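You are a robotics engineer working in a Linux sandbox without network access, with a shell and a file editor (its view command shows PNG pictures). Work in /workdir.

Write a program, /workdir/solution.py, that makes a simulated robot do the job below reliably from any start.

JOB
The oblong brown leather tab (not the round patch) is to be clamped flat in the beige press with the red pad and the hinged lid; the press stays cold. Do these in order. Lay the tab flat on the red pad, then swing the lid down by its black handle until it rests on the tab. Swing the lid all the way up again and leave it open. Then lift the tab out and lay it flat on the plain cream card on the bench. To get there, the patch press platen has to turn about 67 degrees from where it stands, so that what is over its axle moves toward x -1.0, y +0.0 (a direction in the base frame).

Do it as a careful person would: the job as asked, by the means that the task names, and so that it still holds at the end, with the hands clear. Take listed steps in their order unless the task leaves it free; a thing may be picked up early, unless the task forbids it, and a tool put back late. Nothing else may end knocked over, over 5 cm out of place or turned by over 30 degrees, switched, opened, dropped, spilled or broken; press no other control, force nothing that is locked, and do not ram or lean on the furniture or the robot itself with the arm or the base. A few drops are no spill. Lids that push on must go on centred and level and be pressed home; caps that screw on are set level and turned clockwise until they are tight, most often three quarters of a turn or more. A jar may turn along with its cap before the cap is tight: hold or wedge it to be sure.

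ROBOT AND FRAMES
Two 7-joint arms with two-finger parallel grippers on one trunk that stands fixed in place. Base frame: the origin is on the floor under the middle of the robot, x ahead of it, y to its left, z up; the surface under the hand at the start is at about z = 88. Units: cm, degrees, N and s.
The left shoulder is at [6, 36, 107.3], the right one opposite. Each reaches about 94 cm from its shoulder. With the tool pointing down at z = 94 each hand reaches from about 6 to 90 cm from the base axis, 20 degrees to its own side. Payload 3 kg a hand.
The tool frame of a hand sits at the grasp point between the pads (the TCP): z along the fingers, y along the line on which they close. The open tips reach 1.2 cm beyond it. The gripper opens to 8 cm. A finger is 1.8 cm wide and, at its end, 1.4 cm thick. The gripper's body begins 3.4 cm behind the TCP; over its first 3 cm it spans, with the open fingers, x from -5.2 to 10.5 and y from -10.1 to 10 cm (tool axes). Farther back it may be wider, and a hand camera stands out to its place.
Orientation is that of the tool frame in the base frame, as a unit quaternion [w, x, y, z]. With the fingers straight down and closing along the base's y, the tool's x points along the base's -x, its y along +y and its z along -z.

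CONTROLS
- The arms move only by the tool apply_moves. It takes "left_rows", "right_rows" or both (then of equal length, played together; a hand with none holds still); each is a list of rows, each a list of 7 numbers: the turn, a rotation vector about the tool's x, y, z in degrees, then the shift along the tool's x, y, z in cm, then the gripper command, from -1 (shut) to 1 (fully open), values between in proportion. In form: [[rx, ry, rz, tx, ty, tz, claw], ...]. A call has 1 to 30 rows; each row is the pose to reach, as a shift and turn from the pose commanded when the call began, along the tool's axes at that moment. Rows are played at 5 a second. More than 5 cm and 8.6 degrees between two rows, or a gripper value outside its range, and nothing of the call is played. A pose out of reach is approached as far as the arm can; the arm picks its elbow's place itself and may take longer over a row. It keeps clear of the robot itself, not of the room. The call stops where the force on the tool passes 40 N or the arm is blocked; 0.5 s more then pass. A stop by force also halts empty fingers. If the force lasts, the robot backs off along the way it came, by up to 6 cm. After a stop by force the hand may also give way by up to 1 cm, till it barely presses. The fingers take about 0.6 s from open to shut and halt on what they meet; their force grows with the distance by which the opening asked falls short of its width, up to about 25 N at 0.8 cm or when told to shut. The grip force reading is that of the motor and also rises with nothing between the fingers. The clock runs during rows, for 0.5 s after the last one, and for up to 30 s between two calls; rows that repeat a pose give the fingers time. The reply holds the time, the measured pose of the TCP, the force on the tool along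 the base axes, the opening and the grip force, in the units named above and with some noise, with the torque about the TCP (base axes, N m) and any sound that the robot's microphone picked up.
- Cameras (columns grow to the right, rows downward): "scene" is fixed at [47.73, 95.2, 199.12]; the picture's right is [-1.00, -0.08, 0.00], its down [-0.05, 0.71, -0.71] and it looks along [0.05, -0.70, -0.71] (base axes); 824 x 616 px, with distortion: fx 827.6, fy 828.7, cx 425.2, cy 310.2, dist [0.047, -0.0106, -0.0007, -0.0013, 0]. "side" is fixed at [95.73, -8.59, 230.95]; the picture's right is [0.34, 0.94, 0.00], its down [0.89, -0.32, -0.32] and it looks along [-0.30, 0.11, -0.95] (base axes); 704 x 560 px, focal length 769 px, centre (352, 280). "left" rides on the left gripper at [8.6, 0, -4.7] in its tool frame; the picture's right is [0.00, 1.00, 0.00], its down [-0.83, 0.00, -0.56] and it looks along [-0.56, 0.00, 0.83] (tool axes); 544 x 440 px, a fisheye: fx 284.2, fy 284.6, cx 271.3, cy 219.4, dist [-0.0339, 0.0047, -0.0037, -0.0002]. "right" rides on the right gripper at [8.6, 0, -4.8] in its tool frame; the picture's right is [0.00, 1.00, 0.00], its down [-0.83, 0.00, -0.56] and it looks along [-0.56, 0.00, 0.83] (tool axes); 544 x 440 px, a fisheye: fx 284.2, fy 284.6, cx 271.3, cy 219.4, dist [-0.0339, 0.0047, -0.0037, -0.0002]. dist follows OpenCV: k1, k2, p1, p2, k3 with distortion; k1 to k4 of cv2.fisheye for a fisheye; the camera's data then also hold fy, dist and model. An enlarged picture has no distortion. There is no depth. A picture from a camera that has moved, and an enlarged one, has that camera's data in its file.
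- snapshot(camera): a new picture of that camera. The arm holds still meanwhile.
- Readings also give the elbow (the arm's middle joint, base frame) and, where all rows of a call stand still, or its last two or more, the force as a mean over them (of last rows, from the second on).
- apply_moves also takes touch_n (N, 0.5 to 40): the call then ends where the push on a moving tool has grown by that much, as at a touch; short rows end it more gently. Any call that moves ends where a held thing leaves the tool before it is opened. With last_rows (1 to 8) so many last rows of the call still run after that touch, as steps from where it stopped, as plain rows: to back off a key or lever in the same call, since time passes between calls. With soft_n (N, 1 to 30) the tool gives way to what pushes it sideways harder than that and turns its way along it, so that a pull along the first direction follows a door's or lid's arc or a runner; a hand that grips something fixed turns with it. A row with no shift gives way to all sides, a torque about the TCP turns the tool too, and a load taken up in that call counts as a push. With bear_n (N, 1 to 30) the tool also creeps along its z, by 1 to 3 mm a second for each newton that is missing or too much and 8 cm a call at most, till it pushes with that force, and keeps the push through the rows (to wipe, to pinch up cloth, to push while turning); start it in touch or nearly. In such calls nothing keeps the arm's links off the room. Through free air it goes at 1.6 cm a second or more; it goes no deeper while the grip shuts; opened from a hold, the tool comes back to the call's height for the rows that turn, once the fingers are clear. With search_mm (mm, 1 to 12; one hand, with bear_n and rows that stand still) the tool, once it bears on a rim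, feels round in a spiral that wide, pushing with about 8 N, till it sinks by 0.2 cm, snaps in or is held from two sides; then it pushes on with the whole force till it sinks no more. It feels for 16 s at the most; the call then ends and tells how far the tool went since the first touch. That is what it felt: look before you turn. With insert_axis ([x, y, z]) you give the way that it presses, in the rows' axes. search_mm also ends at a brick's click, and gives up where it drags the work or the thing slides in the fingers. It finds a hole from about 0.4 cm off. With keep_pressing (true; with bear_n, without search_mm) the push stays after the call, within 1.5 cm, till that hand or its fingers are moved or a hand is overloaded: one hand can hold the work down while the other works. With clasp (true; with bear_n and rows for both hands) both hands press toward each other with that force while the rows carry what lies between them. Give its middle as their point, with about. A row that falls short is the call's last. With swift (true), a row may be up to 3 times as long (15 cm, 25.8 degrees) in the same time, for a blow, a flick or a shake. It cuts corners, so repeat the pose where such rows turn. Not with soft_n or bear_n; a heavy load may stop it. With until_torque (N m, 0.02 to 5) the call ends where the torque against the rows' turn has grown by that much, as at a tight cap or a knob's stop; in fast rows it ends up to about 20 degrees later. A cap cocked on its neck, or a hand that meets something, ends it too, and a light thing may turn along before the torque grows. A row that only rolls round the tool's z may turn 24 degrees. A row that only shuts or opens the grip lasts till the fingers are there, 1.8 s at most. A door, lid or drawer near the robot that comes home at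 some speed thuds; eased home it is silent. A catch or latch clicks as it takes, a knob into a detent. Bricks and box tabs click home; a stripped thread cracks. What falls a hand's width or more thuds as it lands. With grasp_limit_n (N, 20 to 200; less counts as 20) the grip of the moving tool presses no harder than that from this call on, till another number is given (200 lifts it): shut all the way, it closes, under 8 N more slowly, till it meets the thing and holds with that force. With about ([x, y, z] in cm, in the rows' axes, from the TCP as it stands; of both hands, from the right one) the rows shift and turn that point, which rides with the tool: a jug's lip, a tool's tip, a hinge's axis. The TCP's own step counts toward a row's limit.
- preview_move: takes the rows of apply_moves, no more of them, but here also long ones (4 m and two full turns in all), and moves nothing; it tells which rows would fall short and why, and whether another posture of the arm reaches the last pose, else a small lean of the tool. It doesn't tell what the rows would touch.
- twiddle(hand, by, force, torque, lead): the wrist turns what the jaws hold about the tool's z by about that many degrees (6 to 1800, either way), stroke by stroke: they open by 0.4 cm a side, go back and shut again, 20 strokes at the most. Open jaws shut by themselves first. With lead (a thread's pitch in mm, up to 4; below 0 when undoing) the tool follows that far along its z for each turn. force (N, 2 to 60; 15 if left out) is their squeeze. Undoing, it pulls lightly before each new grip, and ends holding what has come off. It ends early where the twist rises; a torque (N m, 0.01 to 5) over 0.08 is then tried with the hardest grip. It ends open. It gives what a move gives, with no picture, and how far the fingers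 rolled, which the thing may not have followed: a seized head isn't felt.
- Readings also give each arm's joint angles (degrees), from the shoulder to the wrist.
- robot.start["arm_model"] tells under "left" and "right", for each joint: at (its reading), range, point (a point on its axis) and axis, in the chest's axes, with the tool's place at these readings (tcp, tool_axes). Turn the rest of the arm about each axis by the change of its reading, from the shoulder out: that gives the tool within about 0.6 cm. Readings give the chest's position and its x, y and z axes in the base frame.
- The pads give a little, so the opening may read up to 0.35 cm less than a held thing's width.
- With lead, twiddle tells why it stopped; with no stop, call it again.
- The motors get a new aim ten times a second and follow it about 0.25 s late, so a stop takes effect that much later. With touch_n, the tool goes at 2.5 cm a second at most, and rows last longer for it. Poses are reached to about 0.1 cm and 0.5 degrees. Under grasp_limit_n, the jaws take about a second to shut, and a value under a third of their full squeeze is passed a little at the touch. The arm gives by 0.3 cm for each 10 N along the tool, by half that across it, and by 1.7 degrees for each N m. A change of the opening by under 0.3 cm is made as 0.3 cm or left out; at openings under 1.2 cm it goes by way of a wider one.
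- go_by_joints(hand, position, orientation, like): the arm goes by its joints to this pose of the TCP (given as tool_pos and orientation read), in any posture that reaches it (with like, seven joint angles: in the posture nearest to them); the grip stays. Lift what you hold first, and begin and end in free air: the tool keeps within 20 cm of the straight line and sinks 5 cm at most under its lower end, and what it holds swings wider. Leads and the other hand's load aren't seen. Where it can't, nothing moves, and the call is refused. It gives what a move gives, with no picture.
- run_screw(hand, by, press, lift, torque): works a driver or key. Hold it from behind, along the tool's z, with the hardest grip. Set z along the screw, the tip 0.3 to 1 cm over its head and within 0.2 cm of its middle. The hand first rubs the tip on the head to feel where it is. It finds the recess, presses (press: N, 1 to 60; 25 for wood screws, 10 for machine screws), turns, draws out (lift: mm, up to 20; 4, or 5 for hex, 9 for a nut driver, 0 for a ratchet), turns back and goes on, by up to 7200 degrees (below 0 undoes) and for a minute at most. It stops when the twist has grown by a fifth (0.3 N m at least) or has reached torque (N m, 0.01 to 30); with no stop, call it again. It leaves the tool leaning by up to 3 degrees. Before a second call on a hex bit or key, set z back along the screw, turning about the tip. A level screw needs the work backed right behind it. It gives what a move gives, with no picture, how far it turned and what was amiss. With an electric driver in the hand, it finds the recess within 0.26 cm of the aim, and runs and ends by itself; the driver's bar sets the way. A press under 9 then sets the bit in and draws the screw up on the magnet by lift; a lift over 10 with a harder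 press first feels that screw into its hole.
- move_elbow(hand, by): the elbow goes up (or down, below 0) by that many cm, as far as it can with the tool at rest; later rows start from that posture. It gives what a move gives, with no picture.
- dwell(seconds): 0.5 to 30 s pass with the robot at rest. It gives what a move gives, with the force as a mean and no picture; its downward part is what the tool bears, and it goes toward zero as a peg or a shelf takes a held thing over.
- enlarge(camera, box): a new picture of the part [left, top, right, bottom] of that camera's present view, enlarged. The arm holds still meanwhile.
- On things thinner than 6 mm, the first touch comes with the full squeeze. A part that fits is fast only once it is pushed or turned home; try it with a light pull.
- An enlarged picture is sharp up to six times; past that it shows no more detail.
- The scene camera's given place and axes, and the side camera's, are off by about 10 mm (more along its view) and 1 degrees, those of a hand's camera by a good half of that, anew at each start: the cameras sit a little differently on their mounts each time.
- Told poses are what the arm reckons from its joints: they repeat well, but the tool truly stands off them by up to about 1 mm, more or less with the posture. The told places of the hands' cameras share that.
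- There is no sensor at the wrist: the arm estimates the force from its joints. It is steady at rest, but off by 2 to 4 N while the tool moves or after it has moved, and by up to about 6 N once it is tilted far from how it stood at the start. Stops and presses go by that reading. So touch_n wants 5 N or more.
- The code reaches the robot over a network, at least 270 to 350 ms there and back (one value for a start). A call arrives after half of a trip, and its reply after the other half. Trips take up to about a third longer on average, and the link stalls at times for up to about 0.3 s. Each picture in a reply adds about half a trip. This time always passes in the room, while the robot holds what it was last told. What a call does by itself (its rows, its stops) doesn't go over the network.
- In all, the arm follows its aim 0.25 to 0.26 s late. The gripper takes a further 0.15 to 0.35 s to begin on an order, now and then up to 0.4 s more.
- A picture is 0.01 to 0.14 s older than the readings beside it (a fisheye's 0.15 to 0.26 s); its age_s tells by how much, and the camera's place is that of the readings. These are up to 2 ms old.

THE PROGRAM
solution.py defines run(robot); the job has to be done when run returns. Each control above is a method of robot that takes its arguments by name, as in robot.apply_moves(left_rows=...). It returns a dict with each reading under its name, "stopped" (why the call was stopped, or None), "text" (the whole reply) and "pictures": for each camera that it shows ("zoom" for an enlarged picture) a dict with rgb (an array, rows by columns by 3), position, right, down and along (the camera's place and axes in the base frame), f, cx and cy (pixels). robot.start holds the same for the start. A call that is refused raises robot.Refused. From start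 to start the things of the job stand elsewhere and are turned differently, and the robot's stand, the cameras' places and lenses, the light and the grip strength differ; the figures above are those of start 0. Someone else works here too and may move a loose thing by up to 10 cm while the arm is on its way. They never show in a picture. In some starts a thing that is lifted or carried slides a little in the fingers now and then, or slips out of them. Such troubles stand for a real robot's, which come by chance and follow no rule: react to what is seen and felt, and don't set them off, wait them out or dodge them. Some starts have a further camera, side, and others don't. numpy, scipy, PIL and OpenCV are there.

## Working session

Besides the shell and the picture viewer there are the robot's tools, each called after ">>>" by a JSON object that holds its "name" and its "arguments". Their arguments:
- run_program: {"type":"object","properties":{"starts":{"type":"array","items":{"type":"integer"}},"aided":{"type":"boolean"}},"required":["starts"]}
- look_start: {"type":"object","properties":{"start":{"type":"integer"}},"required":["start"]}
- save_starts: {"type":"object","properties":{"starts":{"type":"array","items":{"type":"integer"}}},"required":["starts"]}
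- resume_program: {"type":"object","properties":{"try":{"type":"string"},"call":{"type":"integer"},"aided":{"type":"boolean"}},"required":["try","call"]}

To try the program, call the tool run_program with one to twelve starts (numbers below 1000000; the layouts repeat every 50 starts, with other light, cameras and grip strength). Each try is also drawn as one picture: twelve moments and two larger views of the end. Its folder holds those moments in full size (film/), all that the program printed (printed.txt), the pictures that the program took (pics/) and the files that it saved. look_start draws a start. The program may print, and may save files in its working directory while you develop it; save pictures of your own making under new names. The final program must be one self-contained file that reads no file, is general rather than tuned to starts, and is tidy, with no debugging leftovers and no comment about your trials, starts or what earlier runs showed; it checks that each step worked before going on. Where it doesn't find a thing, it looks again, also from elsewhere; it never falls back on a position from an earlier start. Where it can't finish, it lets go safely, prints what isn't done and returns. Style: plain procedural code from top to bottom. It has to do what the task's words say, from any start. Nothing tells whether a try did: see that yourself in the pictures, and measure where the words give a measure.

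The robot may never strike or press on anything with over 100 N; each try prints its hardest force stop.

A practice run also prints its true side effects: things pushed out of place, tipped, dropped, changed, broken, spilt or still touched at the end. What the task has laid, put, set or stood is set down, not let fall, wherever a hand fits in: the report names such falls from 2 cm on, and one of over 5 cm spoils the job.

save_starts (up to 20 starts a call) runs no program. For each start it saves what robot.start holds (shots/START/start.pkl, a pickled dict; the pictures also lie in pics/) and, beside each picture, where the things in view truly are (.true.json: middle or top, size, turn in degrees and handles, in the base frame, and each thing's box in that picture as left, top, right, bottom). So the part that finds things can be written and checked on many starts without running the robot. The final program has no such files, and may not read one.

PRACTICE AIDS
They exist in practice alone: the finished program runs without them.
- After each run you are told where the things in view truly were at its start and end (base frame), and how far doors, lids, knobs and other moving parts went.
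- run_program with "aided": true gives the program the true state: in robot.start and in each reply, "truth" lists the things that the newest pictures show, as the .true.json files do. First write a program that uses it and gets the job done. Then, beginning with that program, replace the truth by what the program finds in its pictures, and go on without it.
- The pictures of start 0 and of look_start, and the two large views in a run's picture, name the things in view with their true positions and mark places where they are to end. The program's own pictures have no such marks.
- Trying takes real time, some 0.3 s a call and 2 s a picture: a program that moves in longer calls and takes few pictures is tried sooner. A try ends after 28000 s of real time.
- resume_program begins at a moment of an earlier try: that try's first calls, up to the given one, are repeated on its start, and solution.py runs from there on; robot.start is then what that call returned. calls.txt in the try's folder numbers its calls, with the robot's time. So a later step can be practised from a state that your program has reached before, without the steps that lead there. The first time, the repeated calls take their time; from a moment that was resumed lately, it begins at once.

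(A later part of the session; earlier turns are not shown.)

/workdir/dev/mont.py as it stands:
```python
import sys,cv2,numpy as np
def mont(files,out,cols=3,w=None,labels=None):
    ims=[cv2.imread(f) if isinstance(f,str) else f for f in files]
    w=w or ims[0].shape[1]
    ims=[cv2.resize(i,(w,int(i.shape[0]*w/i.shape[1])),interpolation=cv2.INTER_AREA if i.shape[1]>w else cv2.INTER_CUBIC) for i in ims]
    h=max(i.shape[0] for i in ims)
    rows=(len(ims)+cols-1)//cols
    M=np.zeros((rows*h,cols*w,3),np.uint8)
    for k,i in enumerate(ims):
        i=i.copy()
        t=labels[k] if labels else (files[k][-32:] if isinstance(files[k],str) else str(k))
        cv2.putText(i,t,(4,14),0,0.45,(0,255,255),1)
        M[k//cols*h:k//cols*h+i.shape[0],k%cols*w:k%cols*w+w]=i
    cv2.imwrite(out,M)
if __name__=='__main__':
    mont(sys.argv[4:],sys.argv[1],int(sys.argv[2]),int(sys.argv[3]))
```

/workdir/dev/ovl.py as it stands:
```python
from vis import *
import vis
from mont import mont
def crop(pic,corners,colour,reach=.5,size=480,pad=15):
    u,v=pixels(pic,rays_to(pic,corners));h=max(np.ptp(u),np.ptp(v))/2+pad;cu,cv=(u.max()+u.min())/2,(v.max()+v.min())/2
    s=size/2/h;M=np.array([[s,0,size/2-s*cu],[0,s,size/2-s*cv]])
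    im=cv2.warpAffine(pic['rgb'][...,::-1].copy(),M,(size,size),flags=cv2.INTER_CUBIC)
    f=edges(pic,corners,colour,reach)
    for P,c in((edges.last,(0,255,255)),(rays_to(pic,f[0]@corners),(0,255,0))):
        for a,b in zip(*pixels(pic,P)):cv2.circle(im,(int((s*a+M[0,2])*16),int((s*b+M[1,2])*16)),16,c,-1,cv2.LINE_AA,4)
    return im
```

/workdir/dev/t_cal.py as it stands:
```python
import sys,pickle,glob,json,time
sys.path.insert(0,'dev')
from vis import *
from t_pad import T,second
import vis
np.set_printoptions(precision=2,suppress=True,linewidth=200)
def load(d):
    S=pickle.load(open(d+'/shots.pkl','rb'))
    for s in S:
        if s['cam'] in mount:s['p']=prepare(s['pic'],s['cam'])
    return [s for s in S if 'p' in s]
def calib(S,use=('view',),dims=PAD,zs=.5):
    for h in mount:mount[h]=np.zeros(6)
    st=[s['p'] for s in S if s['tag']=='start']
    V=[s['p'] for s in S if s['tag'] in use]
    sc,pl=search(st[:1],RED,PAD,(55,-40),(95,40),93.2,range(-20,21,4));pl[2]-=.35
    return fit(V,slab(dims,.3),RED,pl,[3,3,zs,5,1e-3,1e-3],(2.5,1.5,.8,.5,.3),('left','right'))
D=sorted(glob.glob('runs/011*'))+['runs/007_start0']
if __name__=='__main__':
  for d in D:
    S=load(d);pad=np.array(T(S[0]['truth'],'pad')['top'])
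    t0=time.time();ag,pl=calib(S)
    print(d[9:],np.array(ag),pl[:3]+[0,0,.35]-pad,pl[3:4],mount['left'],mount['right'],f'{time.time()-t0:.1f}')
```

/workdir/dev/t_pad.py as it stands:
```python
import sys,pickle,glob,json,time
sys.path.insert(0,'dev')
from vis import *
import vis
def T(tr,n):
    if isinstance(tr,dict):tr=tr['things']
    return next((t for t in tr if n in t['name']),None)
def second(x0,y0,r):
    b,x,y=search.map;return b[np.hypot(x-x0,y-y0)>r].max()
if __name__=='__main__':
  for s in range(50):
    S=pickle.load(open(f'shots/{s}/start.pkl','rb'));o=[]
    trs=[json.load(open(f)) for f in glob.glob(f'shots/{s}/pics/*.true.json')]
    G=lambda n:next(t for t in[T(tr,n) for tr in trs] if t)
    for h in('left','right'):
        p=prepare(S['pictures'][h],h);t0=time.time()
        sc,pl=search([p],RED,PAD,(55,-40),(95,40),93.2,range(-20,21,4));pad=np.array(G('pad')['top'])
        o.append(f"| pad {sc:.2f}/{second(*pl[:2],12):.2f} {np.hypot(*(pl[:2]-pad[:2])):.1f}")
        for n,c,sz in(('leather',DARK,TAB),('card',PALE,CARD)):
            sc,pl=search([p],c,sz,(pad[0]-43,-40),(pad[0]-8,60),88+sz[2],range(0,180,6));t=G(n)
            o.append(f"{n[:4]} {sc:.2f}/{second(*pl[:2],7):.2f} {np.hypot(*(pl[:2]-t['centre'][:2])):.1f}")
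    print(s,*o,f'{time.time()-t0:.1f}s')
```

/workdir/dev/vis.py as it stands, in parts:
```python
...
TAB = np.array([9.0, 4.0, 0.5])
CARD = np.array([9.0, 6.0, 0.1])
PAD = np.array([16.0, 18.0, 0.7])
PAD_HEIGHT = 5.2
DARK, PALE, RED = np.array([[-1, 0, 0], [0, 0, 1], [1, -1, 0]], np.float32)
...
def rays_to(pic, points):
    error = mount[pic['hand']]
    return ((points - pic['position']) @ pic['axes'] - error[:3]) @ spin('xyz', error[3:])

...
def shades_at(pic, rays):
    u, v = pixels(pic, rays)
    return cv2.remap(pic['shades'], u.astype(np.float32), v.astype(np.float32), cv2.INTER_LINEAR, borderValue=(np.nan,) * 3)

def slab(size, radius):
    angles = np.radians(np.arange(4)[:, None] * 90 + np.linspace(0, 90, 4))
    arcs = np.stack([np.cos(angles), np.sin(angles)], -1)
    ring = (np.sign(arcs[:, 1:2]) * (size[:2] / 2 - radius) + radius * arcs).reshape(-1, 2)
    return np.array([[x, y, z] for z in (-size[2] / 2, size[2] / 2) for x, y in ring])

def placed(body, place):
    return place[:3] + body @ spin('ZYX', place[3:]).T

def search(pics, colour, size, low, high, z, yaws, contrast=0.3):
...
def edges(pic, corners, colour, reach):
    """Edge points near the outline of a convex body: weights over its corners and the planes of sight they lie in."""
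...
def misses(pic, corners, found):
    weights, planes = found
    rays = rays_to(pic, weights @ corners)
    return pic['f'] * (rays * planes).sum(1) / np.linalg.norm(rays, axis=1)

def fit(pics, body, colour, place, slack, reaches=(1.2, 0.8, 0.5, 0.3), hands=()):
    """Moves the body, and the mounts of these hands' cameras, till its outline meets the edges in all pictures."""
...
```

View /workdir/pics/m.png

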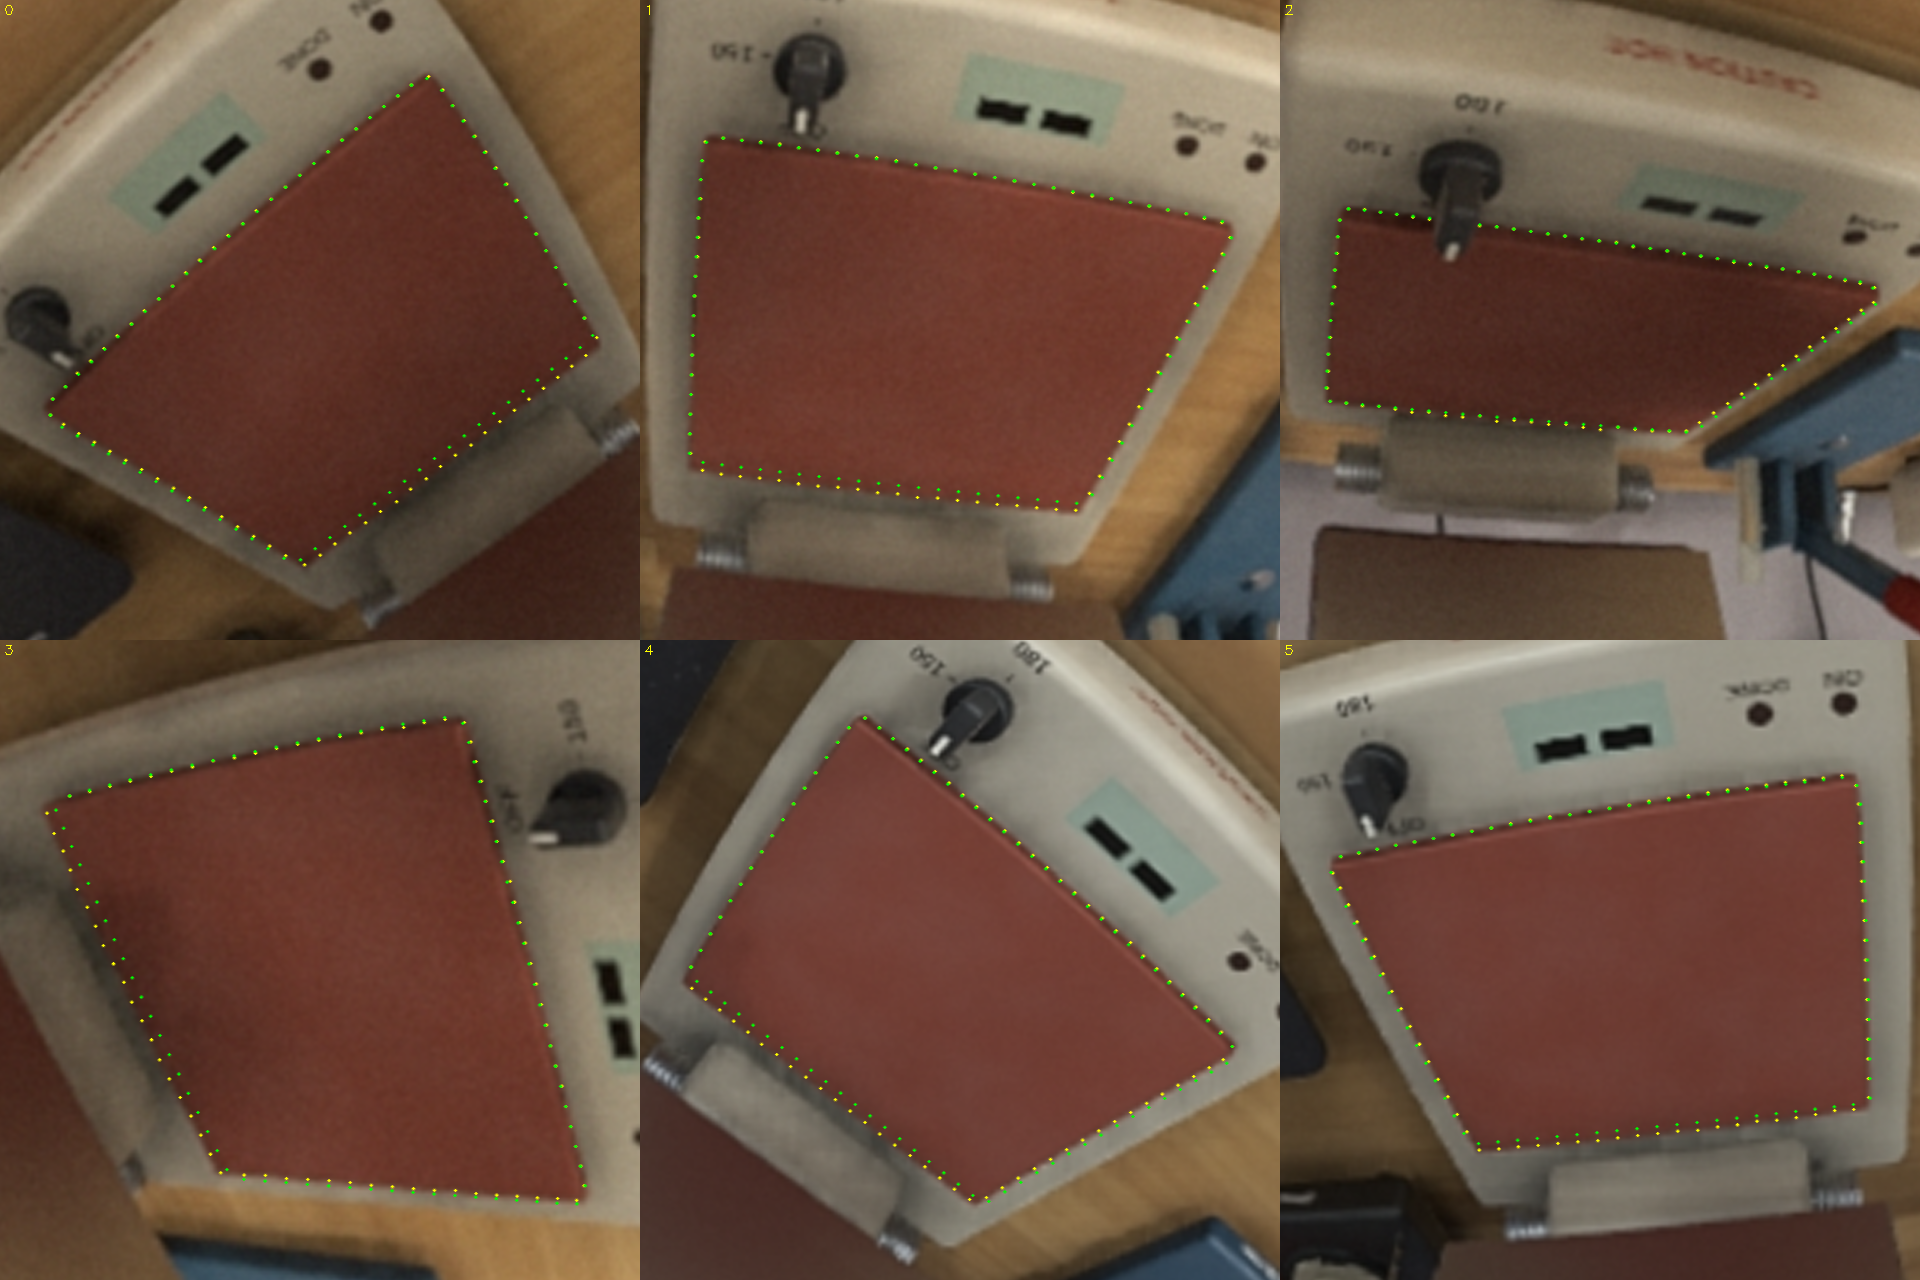

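```bash
cd /workdir && cat > /tmp/a.py <<'E'
import sys;sys.path.insert(0,'dev')
from t_cal import *
from scipy.optimize import minimize
SS=[load(d) for d in D[:8]]
def ev(dims,pr=False):
    E=[];c=[]
    for S in SS:
        pad=np.array(T(S[0]['truth'],'pad')['top']);ag,pl=calib(S,dims=np.array(dims))
        E.append([*(pl[:3]+[0,0,dims[2]/2]-pad),pl[3]])
        P=placed(slab(np.array(dims),.3),pl)
        m=np.concatenate([misses(s['p'],P,edges(s['p'],P,RED,.4)) for s in S if s['tag']=='view']);c.append(np.mean(np.minimum(m*m,2)))
    print(dims,round(np.mean(c),4),np.mean(E,0),np.std(E,0))
for dims in([16.4,18,.7],[16.6,18,.7],[16.8,18,.7],[17,18,.7],[16.6,18.3,.7],[16.8,18.3,.7],[17,18.4,.7],[17,18.6,.7],[16.6,18.1,.5],[16.6,18.1,.9],[16.4,17.8,.7]):ev(dims)
E
python3 /tmp/a.py
```

```text
[16.4, 18, 0.7] 0.4799 [-0.09  0.02  0.08 -0.03] [0.03 0.05 0.07 0.21]
[16.6, 18, 0.7] 0.2963 [-0.01  0.02  0.07 -0.03] [0.03 0.06 0.06 0.22]
[16.8, 18, 0.7] 0.1798 [ 0.07  0.01  0.04 -0.03] [0.03 0.06 0.07 0.23]
[17, 18, 0.7] 0.1462 [ 0.14  0.01  0.02 -0.03] [0.03 0.06 0.07 0.24]
[16.6, 18.3, 0.7] 0.5972 [-0.04  0.02  0.11 -0.05] [0.03 0.05 0.07 0.21]
[16.8, 18.3, 0.7] 0.4226 [ 0.04  0.02  0.09 -0.05] [0.03 0.05 0.07 0.22]
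[17, 18.4, 0.7] 0.3735 [ 0.11  0.02  0.08 -0.05] [0.03 0.06 0.07 0.22]
[17, 18.6, 0.7] 0.5576 [ 0.09  0.02  0.11 -0.06] [0.03 0.05 0.08 0.21]
[16.6, 18.1, 0.5] 0.4235 [-0.05  0.02 -0.04 -0.04] [0.03 0.05 0.07 0.22]
[16.6, 18.1, 0.9] 0.386 [ 0.01  0.02  0.19 -0.03] [0.04 0.05 0.07 0.21]
[16.4, 17.8, 0.7] 0.3278 [-0.08  0.02  0.05 -0.03] [0.04 0.05 0.07 0.21]
```

```bash
cd /workdir && sed -i '$d' /tmp/a.py && cat >> /tmp/a.py <<'E'
for dims in([16.8,17.8,.7],[16.9,17.9,.7],[17,17.9,.7],[16.9,17.9,.5],[16.9,17.9,.6],[16.9,17.9,.8],[16.9,17.9,.9],[16.8,17.8,.8],[16.7,17.7,.8],[17,18,.6],[17,18,.8],[17.1,18,.7]):ev(dims)
E
python3 /tmp/a.py
```

```text
[16.8, 17.8, 0.7] 0.1489 [ 0.07  0.01  0.01 -0.02] [0.03 0.06 0.07 0.24]
[16.9, 17.9, 0.7] 0.1391 [ 0.1   0.01  0.01 -0.02] [0.03 0.06 0.07 0.24]
[17, 17.9, 0.7] 0.1499 [ 0.14  0.01  0.01 -0.02] [0.03 0.06 0.07 0.24]
[16.9, 17.9, 0.5] 0.1184 [ 0.07  0.01 -0.09 -0.06] [0.03 0.06 0.07 0.25]
[16.9, 17.9, 0.6] 0.121 [ 0.09  0.01 -0.04 -0.04] [0.04 0.06 0.07 0.25]
[16.9, 17.9, 0.8] 0.1691 [ 0.12  0.01  0.07 -0.01] [0.03 0.06 0.07 0.23]
[16.9, 17.9, 0.9] 0.2105 [ 0.13  0.01  0.12 -0.02] [0.03 0.06 0.07 0.23]
[16.8, 17.8, 0.8] 0.172 [ 0.08  0.01  0.06 -0.01] [0.03 0.06 0.07 0.23]
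[16.7, 17.7, 0.8] 0.1966 [ 0.05  0.01  0.06 -0.01] [0.03 0.06 0.07 0.24]
[17, 18, 0.6] 0.1238 [ 0.12  0.01 -0.03 -0.05] [0.03 0.06 0.07 0.24]
[17, 18, 0.8] 0.1781 [ 0.15  0.01  0.07 -0.02] [0.03 0.06 0.07 0.23]
[17.1, 18, 0.7] 0.1613 [ 0.17  0.01  0.01 -0.03] [0.03 0.06 0.07 0.24]
```

```bash
cd /workdir && sed -i 's/PAD = np.array(\[16.0, 18.0, 0.7\])/PAD = np.array([16.9, 17.9, 0.6])/' dev/vis.py && sed -i 's/pl\[2\]-=.35/pl[2]-=.3/' dev/t_cal.py && cat > dev/t_tab.py <<'E'
import sys;sys.path.insert(0,'dev')
from t_cal import *
from ovl import *
ims=[]
for d in D:
    S=load(d);pad=np.array(T(S[0]['truth'],'pad')['top']);ag,pp=calib(S)
    i=0
    while i<len(S):
        s=S[i]
        if s['tag'] in('tab','fallen','card','onpad') and S[i+1]['tag']==s['tag']:
            P=[s['p'],S[i+1]['p']];i+=2
            card=s['tag']=='card';t=T(s['truth'],'card' if card else 'leather')
            if not t:continue
            c=np.array(t['centre'],float);c[2]=np.mean(t['foot_top_z']) if 'foot_top_z' in t else c[2]
            sz,col,body=(CARD,PALE,slab(CARD,.05)) if card else (TAB,DARK,slab(TAB,1.))
            R=[search(P,col,sz,c[:2]-10,c[:2]+10,z,range(0,180,6)) for z in((88.1,) if card else(88.4,90.7,93))]
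            sc,pl=max(R,key=lambda r:r[0])
            a,f=fit(P,body,col,pl,[2,2,1e-3 if card else 2,10,1e-3 if card else 25,1e-3 if card else 25])
            print(d[9:],s['tag'],np.array([r[0] for r in R]),np.array(a),'err',f[:3]-c,round((f[3]-t['yaw']+90)%180-90,1),f[4:],'tilt',t.get('tilt'),'z',c[2])
            if s['tag'] in('fallen','onpad'):ims+=[crop(p,placed(body,f),col,size=240) for p in P]
        else:i+=1
mont(ims,'pics/m.png',8)
E
python3 dev/t_tab.py
```

```text
start1 card [0.88] [1. 1.] err [-0.07 -0.1   0.05] -0.3 [ 0. -0.] tilt 0 z 88.05
start1 tab [0.69 0.45 0.32] [1. 1.] err [-0.1  -0.07  0.12] 0.7 [-0.74  1.35] tilt 0 z 88.25
start1 tab [0.69 0.48 0.3 ] [1. 1.] err [-0.17 -0.13  0.12] 0.4 [-0.67  1.7 ] tilt 0 z 88.25
start1 fallen [0.5  0.42 0.41] [0.81 0.61] err [ 0.09 -0.03  0.52] 4.1 [10.33 -3.48] tilt 0 z 88.25
start11 card [0.88] [1. 1.] err [0.01 0.   0.05] -0.8 [-0. -0.] tilt 0 z 88.05
start11 tab [0.73 0.36 0.23] [1. 1.] err [-0.01  0.03  0.13] -0.4 [-0.31  1.24] tilt 0 z 88.25
start11 fallen [0.45 0.38 0.4 ] [0.42 0.39] err [-10.38  -2.99  -5.03] -77.1 [-5.7  -2.32] tilt 0 z 93.45
start12 card [0.88] [1. 1.] err [-0.18  0.15  0.05] -0.4 [ 0. -0.] tilt 0 z 88.05
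start12 tab [0.64 0.42 0.43] [1. 1.] err [-0.05  0.13  0.04] 0.4 [-1.01  1.75] tilt 0 z 88.25
start12 tab [0.73 0.44 0.28] [1. 1.] err [-0.02  0.1  -0.  ] -0.1 [-0.63  2.12] tilt 0 z 88.25
start12 fallen [0.36 0.4  0.39] [0.54 0.64] err [-10.59   1.13  -1.32] -80.4 [ 3.67 26.55] tilt 0 z 93.45
start13 card [0.89] [0.99 0.9 ] err [-0.09  0.03  0.05] 0.3 [-0. -0.] tilt 0 z 88.05
start13 tab [0.72 0.36 0.2 ] [1. 1.] err [-0.    0.05  0.07] 0.1 [-0.25  1.19] tilt 0 z 88.25
start13 fallen [0.35 0.43 0.37] [0.39 0.47] err [-0.25 -6.47  0.59] 81.5 [1.9  6.69] tilt 30 z 90.55
start2 card [0.89] [0.57 0.56] err [-0.04  0.    0.05] 0.1 [ 0. -0.] tilt 0 z 88.05
start2 tab [0.72 0.43 0.27] [1. 1.] err [-0.14  0.05  0.29] -0.2 [0.2  2.38] tilt 0 z 88.25
start2 fallen [0.47 0.46 0.43] [0.55 0.51] err [ 2.68 -2.75  1.11] 83.6 [9.52 4.85] tilt 0 z 88.25
start3 card [0.89] [1.   0.81] err [ 0.13 -0.07  0.05] 0.2 [-0. -0.] tilt 0 z 88.05
start3 tab [0.7  0.51 0.34] [1. 1.] err [ 0.07 -0.03  0.19] 0.4 [-0.11  1.49] tilt 0 z 88.25
start3 fallen [0.52 0.46 0.44] [0.57 0.81] err [ 0.31 -0.1   0.5 ] -1.3 [ 9.1  -0.25] tilt 0 z 88.25
start4 card [0.88] [1.   0.95] err [0.   0.03 0.05] 0.3 [ 0. -0.] tilt 0 z 88.05
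start4 tab [0.61 0.43 0.42] [0.99 1.  ] err [-0.04  0.06  0.08] 0.3 [-0.1   0.88] tilt 0 z 88.25
start4 fallen [0.37 0.39 0.46] [0.15 0.57] err [ 7.25 -3.76  3.29] 78.6 [ 4.07 12.24] tilt 30 z 90.5
start5 card [0.89] [0.89 1.  ] err [-0.05 -0.05  0.05] 0.0 [-0. -0.] tilt 0 z 88.05
start5 tab [0.71 0.42 0.25] [1. 1.] err [-0.14  0.01  0.14] 0.3 [-0.52  1.94] tilt 0 z 88.25
start5 fallen [0.4  0.47 0.35] [0.44 0.53] err [-0.45 -6.54  0.76] 75.6 [6.95 8.1 ] tilt 30 z 90.5
start6 card [0.9] [1. 1.] err [-0.03 -0.11  0.05] -0.7 [-0. -0.] tilt 0 z 88.05
start6 tab [0.7  0.53 0.43] [1. 1.] err [-0.03 -0.04  0.02] -0.2 [-0.03  1.28] tilt 0 z 88.25
start6 fallen [0.38 0.37 0.47] [0.85 0.85] err [ 0.3  -0.16  0.01] -0.4 [-2.62 -0.55] tilt 0 z 92.75
start7 card [0.9] [1. 1.] err [-0.11 -0.05  0.05] -0.8 [ 0. -0.] tilt 0 z 88.05
start7 tab [0.71 0.35 0.17] [1. 1.] err [-0.06 -0.01  0.01] -0.9 [-0.37  1.35] tilt 0 z 88.25
start7 tab [0.66 0.47 0.47] [1. 1.] err [-0.13 -0.1   0.09] -1.0 [-0.31 -0.41] tilt 0 z 88.25
start7 tab [0.62 0.43 0.42] [1. 1.] err [-0.08 -0.01 -0.01] -0.9 [-0.05 -0.71] tilt 0 z 88.25
start7 fallen [0.4  0.38 0.51] [0.84 0.85] err [ 0.49 -0.24 -0.06] -0.7 [0.03 0.18] tilt 0 z 92.75
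start8 card [0.9] [1. 1.] err [-0.08 -0.04  0.05] 0.1 [-0. -0.] tilt 0 z 88.05
start8 tab [0.67 0.42 0.42] [1. 1.] err [-0.1   0.05  0.08] -0.3 [-0.03  2.12] tilt 0 z 88.25
start8 fallen [0.35 0.33 0.36] [0.93 0.51] err [ 0.17 -0.05 -0.19] 0.7 [-7.65  0.67] tilt 7 z 93.0
start9 card [0.9] [0.85 0.75] err [-0.04  0.07  0.05] 0.3 [-0. -0.] tilt 0 z 88.05
start9 tab [0.69 0.36 0.31] [1. 1.] err [-0.08  0.11  0.17] 0.3 [-0.1   1.86] tilt 0 z 88.25
start9 fallen [0.45 0.41 0.36] [0.41 0.33] err [-6.87 -1.36 -4.05] -87.8 [ 1.73 -3.62] tilt 7 z 93.3
start0 tab [0.72 0.49 0.32] [0.91 0.99] err [-0.23 -0.15  0.13] 0.9 [0.41 0.08] tilt 0 z 88.25
start0 onpad [0.33 0.38 0.37] [0.26 0.35] err [-6.9  -5.86  0.41] 31.0 [ 10.17 -14.52] tilt 0 z 93.45
start0 tab [0.3  0.34 0.36] [0.4  0.26] err [-6.87 -5.73  0.13] 39.6 [-7.03 -4.23] tilt 0 z 93.45
start0 card [0.67] [1.   0.68] err [-0.12 -0.19  0.05] 1.2 [-0. -0.] tilt 0 z 88.05
```

View /workdir/pics/m.png

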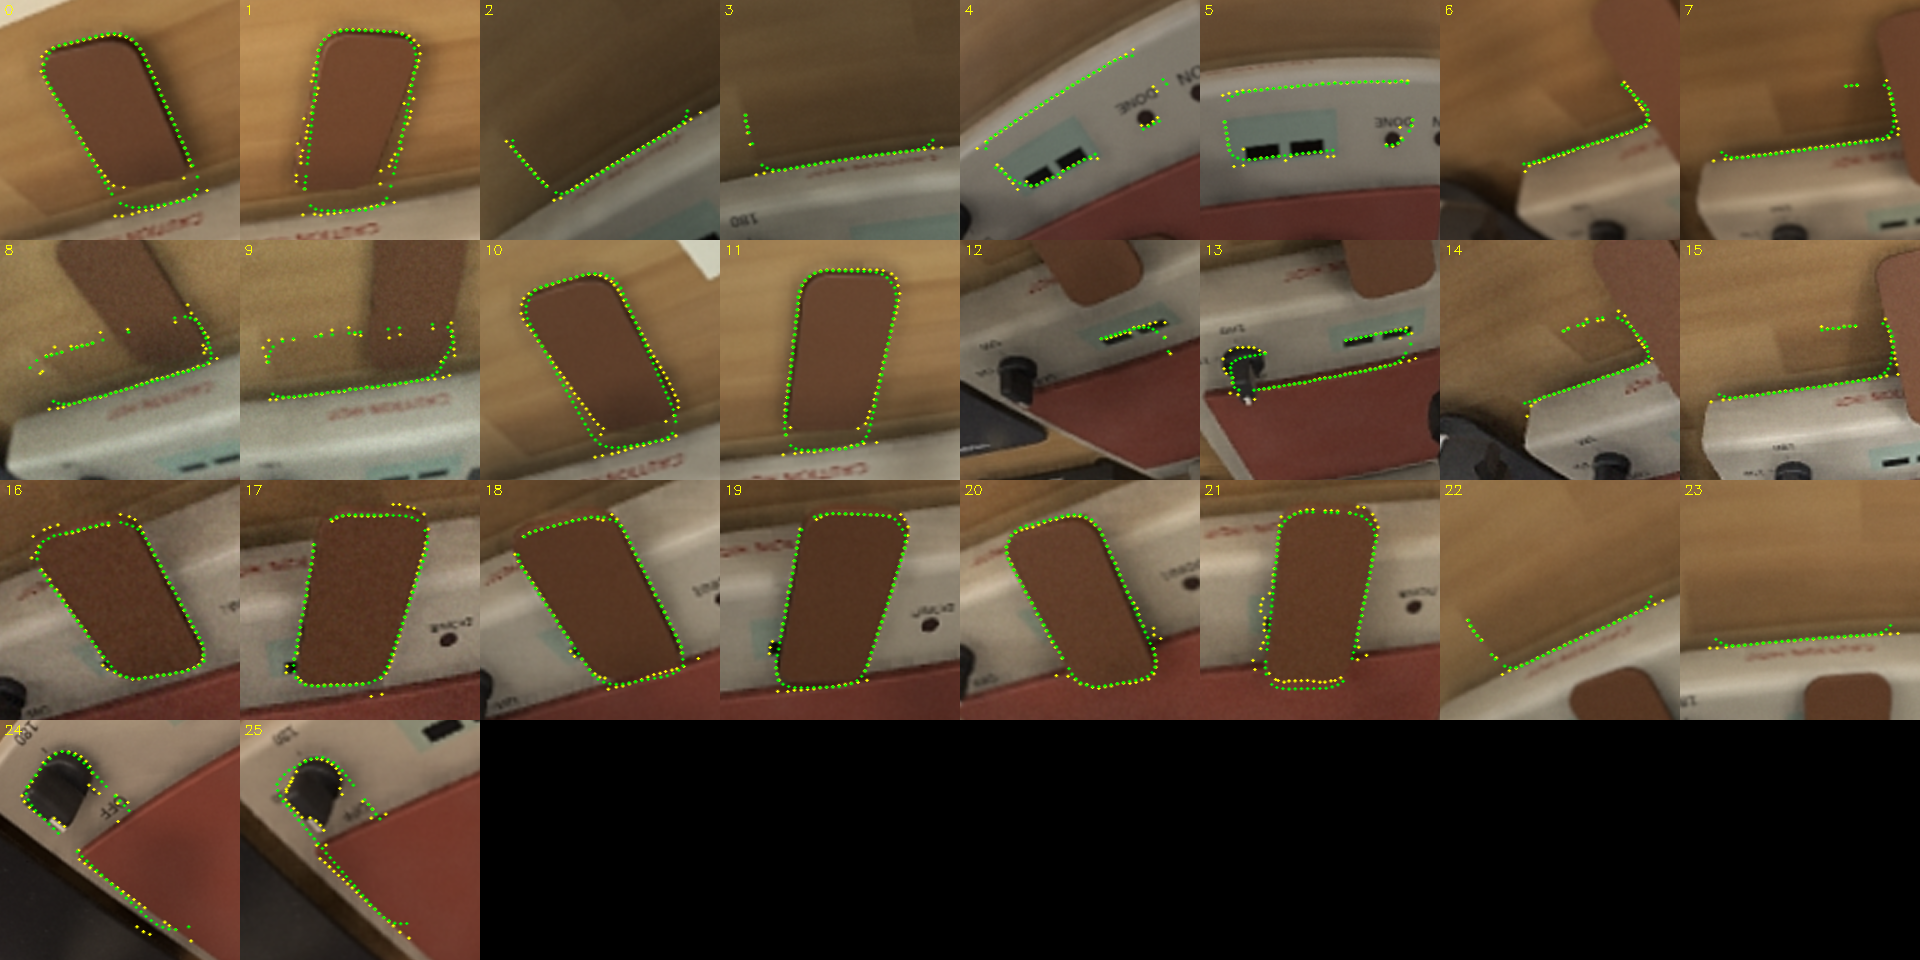

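```bash
cd /workdir && cat > dev/t_col.py <<'E'
import sys;sys.path.insert(0,'dev')
from t_cal import *
from ovl import *
def truthplace(t,pad):
    c=np.array(t['centre'],float);c[2]=np.mean(t['foot_top_z'])
    yaw=(t['yaw']+90)%180-90
    return np.r_[c,yaw,-t['tilt'],0]
def grid(c,a,b,n=12):
    x,y=np.meshgrid(np.linspace(-a,a,n),np.linspace(-b,b,n));return placed(np.dstack([x,y,0*x]).reshape(-1,3),np.array(c,float))[None]
if __name__=='__main__':
  ims=[]
  for d in D:
    S=load(d);pad=np.array(T(S[0]['truth'],'pad')['top']);ag,pp=calib(S)
    im=np.full((400,480,3),255,np.uint8)
    def plot(v,c):
        v=v.reshape(-1,3);v=v[np.isfinite(v).all(1)]
        for a,b in zip(v[:,0]-v[:,1],v[:,1]-v[:,2]):im[int(np.clip(399-(b+.1)*400,0,399)),int(np.clip((a+.1)*400,0,479))]=c
    for s in S:
        if s['cam']!='left' or s['tag'] in('held','lid'):continue
        p=s['p'];t=T(s['truth'],'leather')
        g=lambda *a:shades_at(p,rays_to(p,grid(*a)))
        plot(g([*(pad+[-22,0,-5.2]),0,0,0],7,20,25),(0,180,220))
        plot(g([*pad,0,0,0],7,8),(0,0,255))
        plot(g([*(pad+[-11.5,3,-.7]),0,0,0],2,6),(150,150,150))
    for s in S:
        if s['cam']!='left' or s['tag'] in('held','lid'):continue
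        p=s['p'];t=T(s['truth'],'leather')
        if t:
            pl=truthplace(t,pad);pl[2]+=.25
            plot(shades_at(p,rays_to(p,grid(pl,3.5,1.3))),(255,0,0) if s['tag'] in('fallen','onpad') else(0,0,0))
    ims.append(im)
  mont(ims,'pics/m.png',4,labels=[d[9:] for d in D])
E
python3 dev/t_col.py
```

```text
(no output)
```

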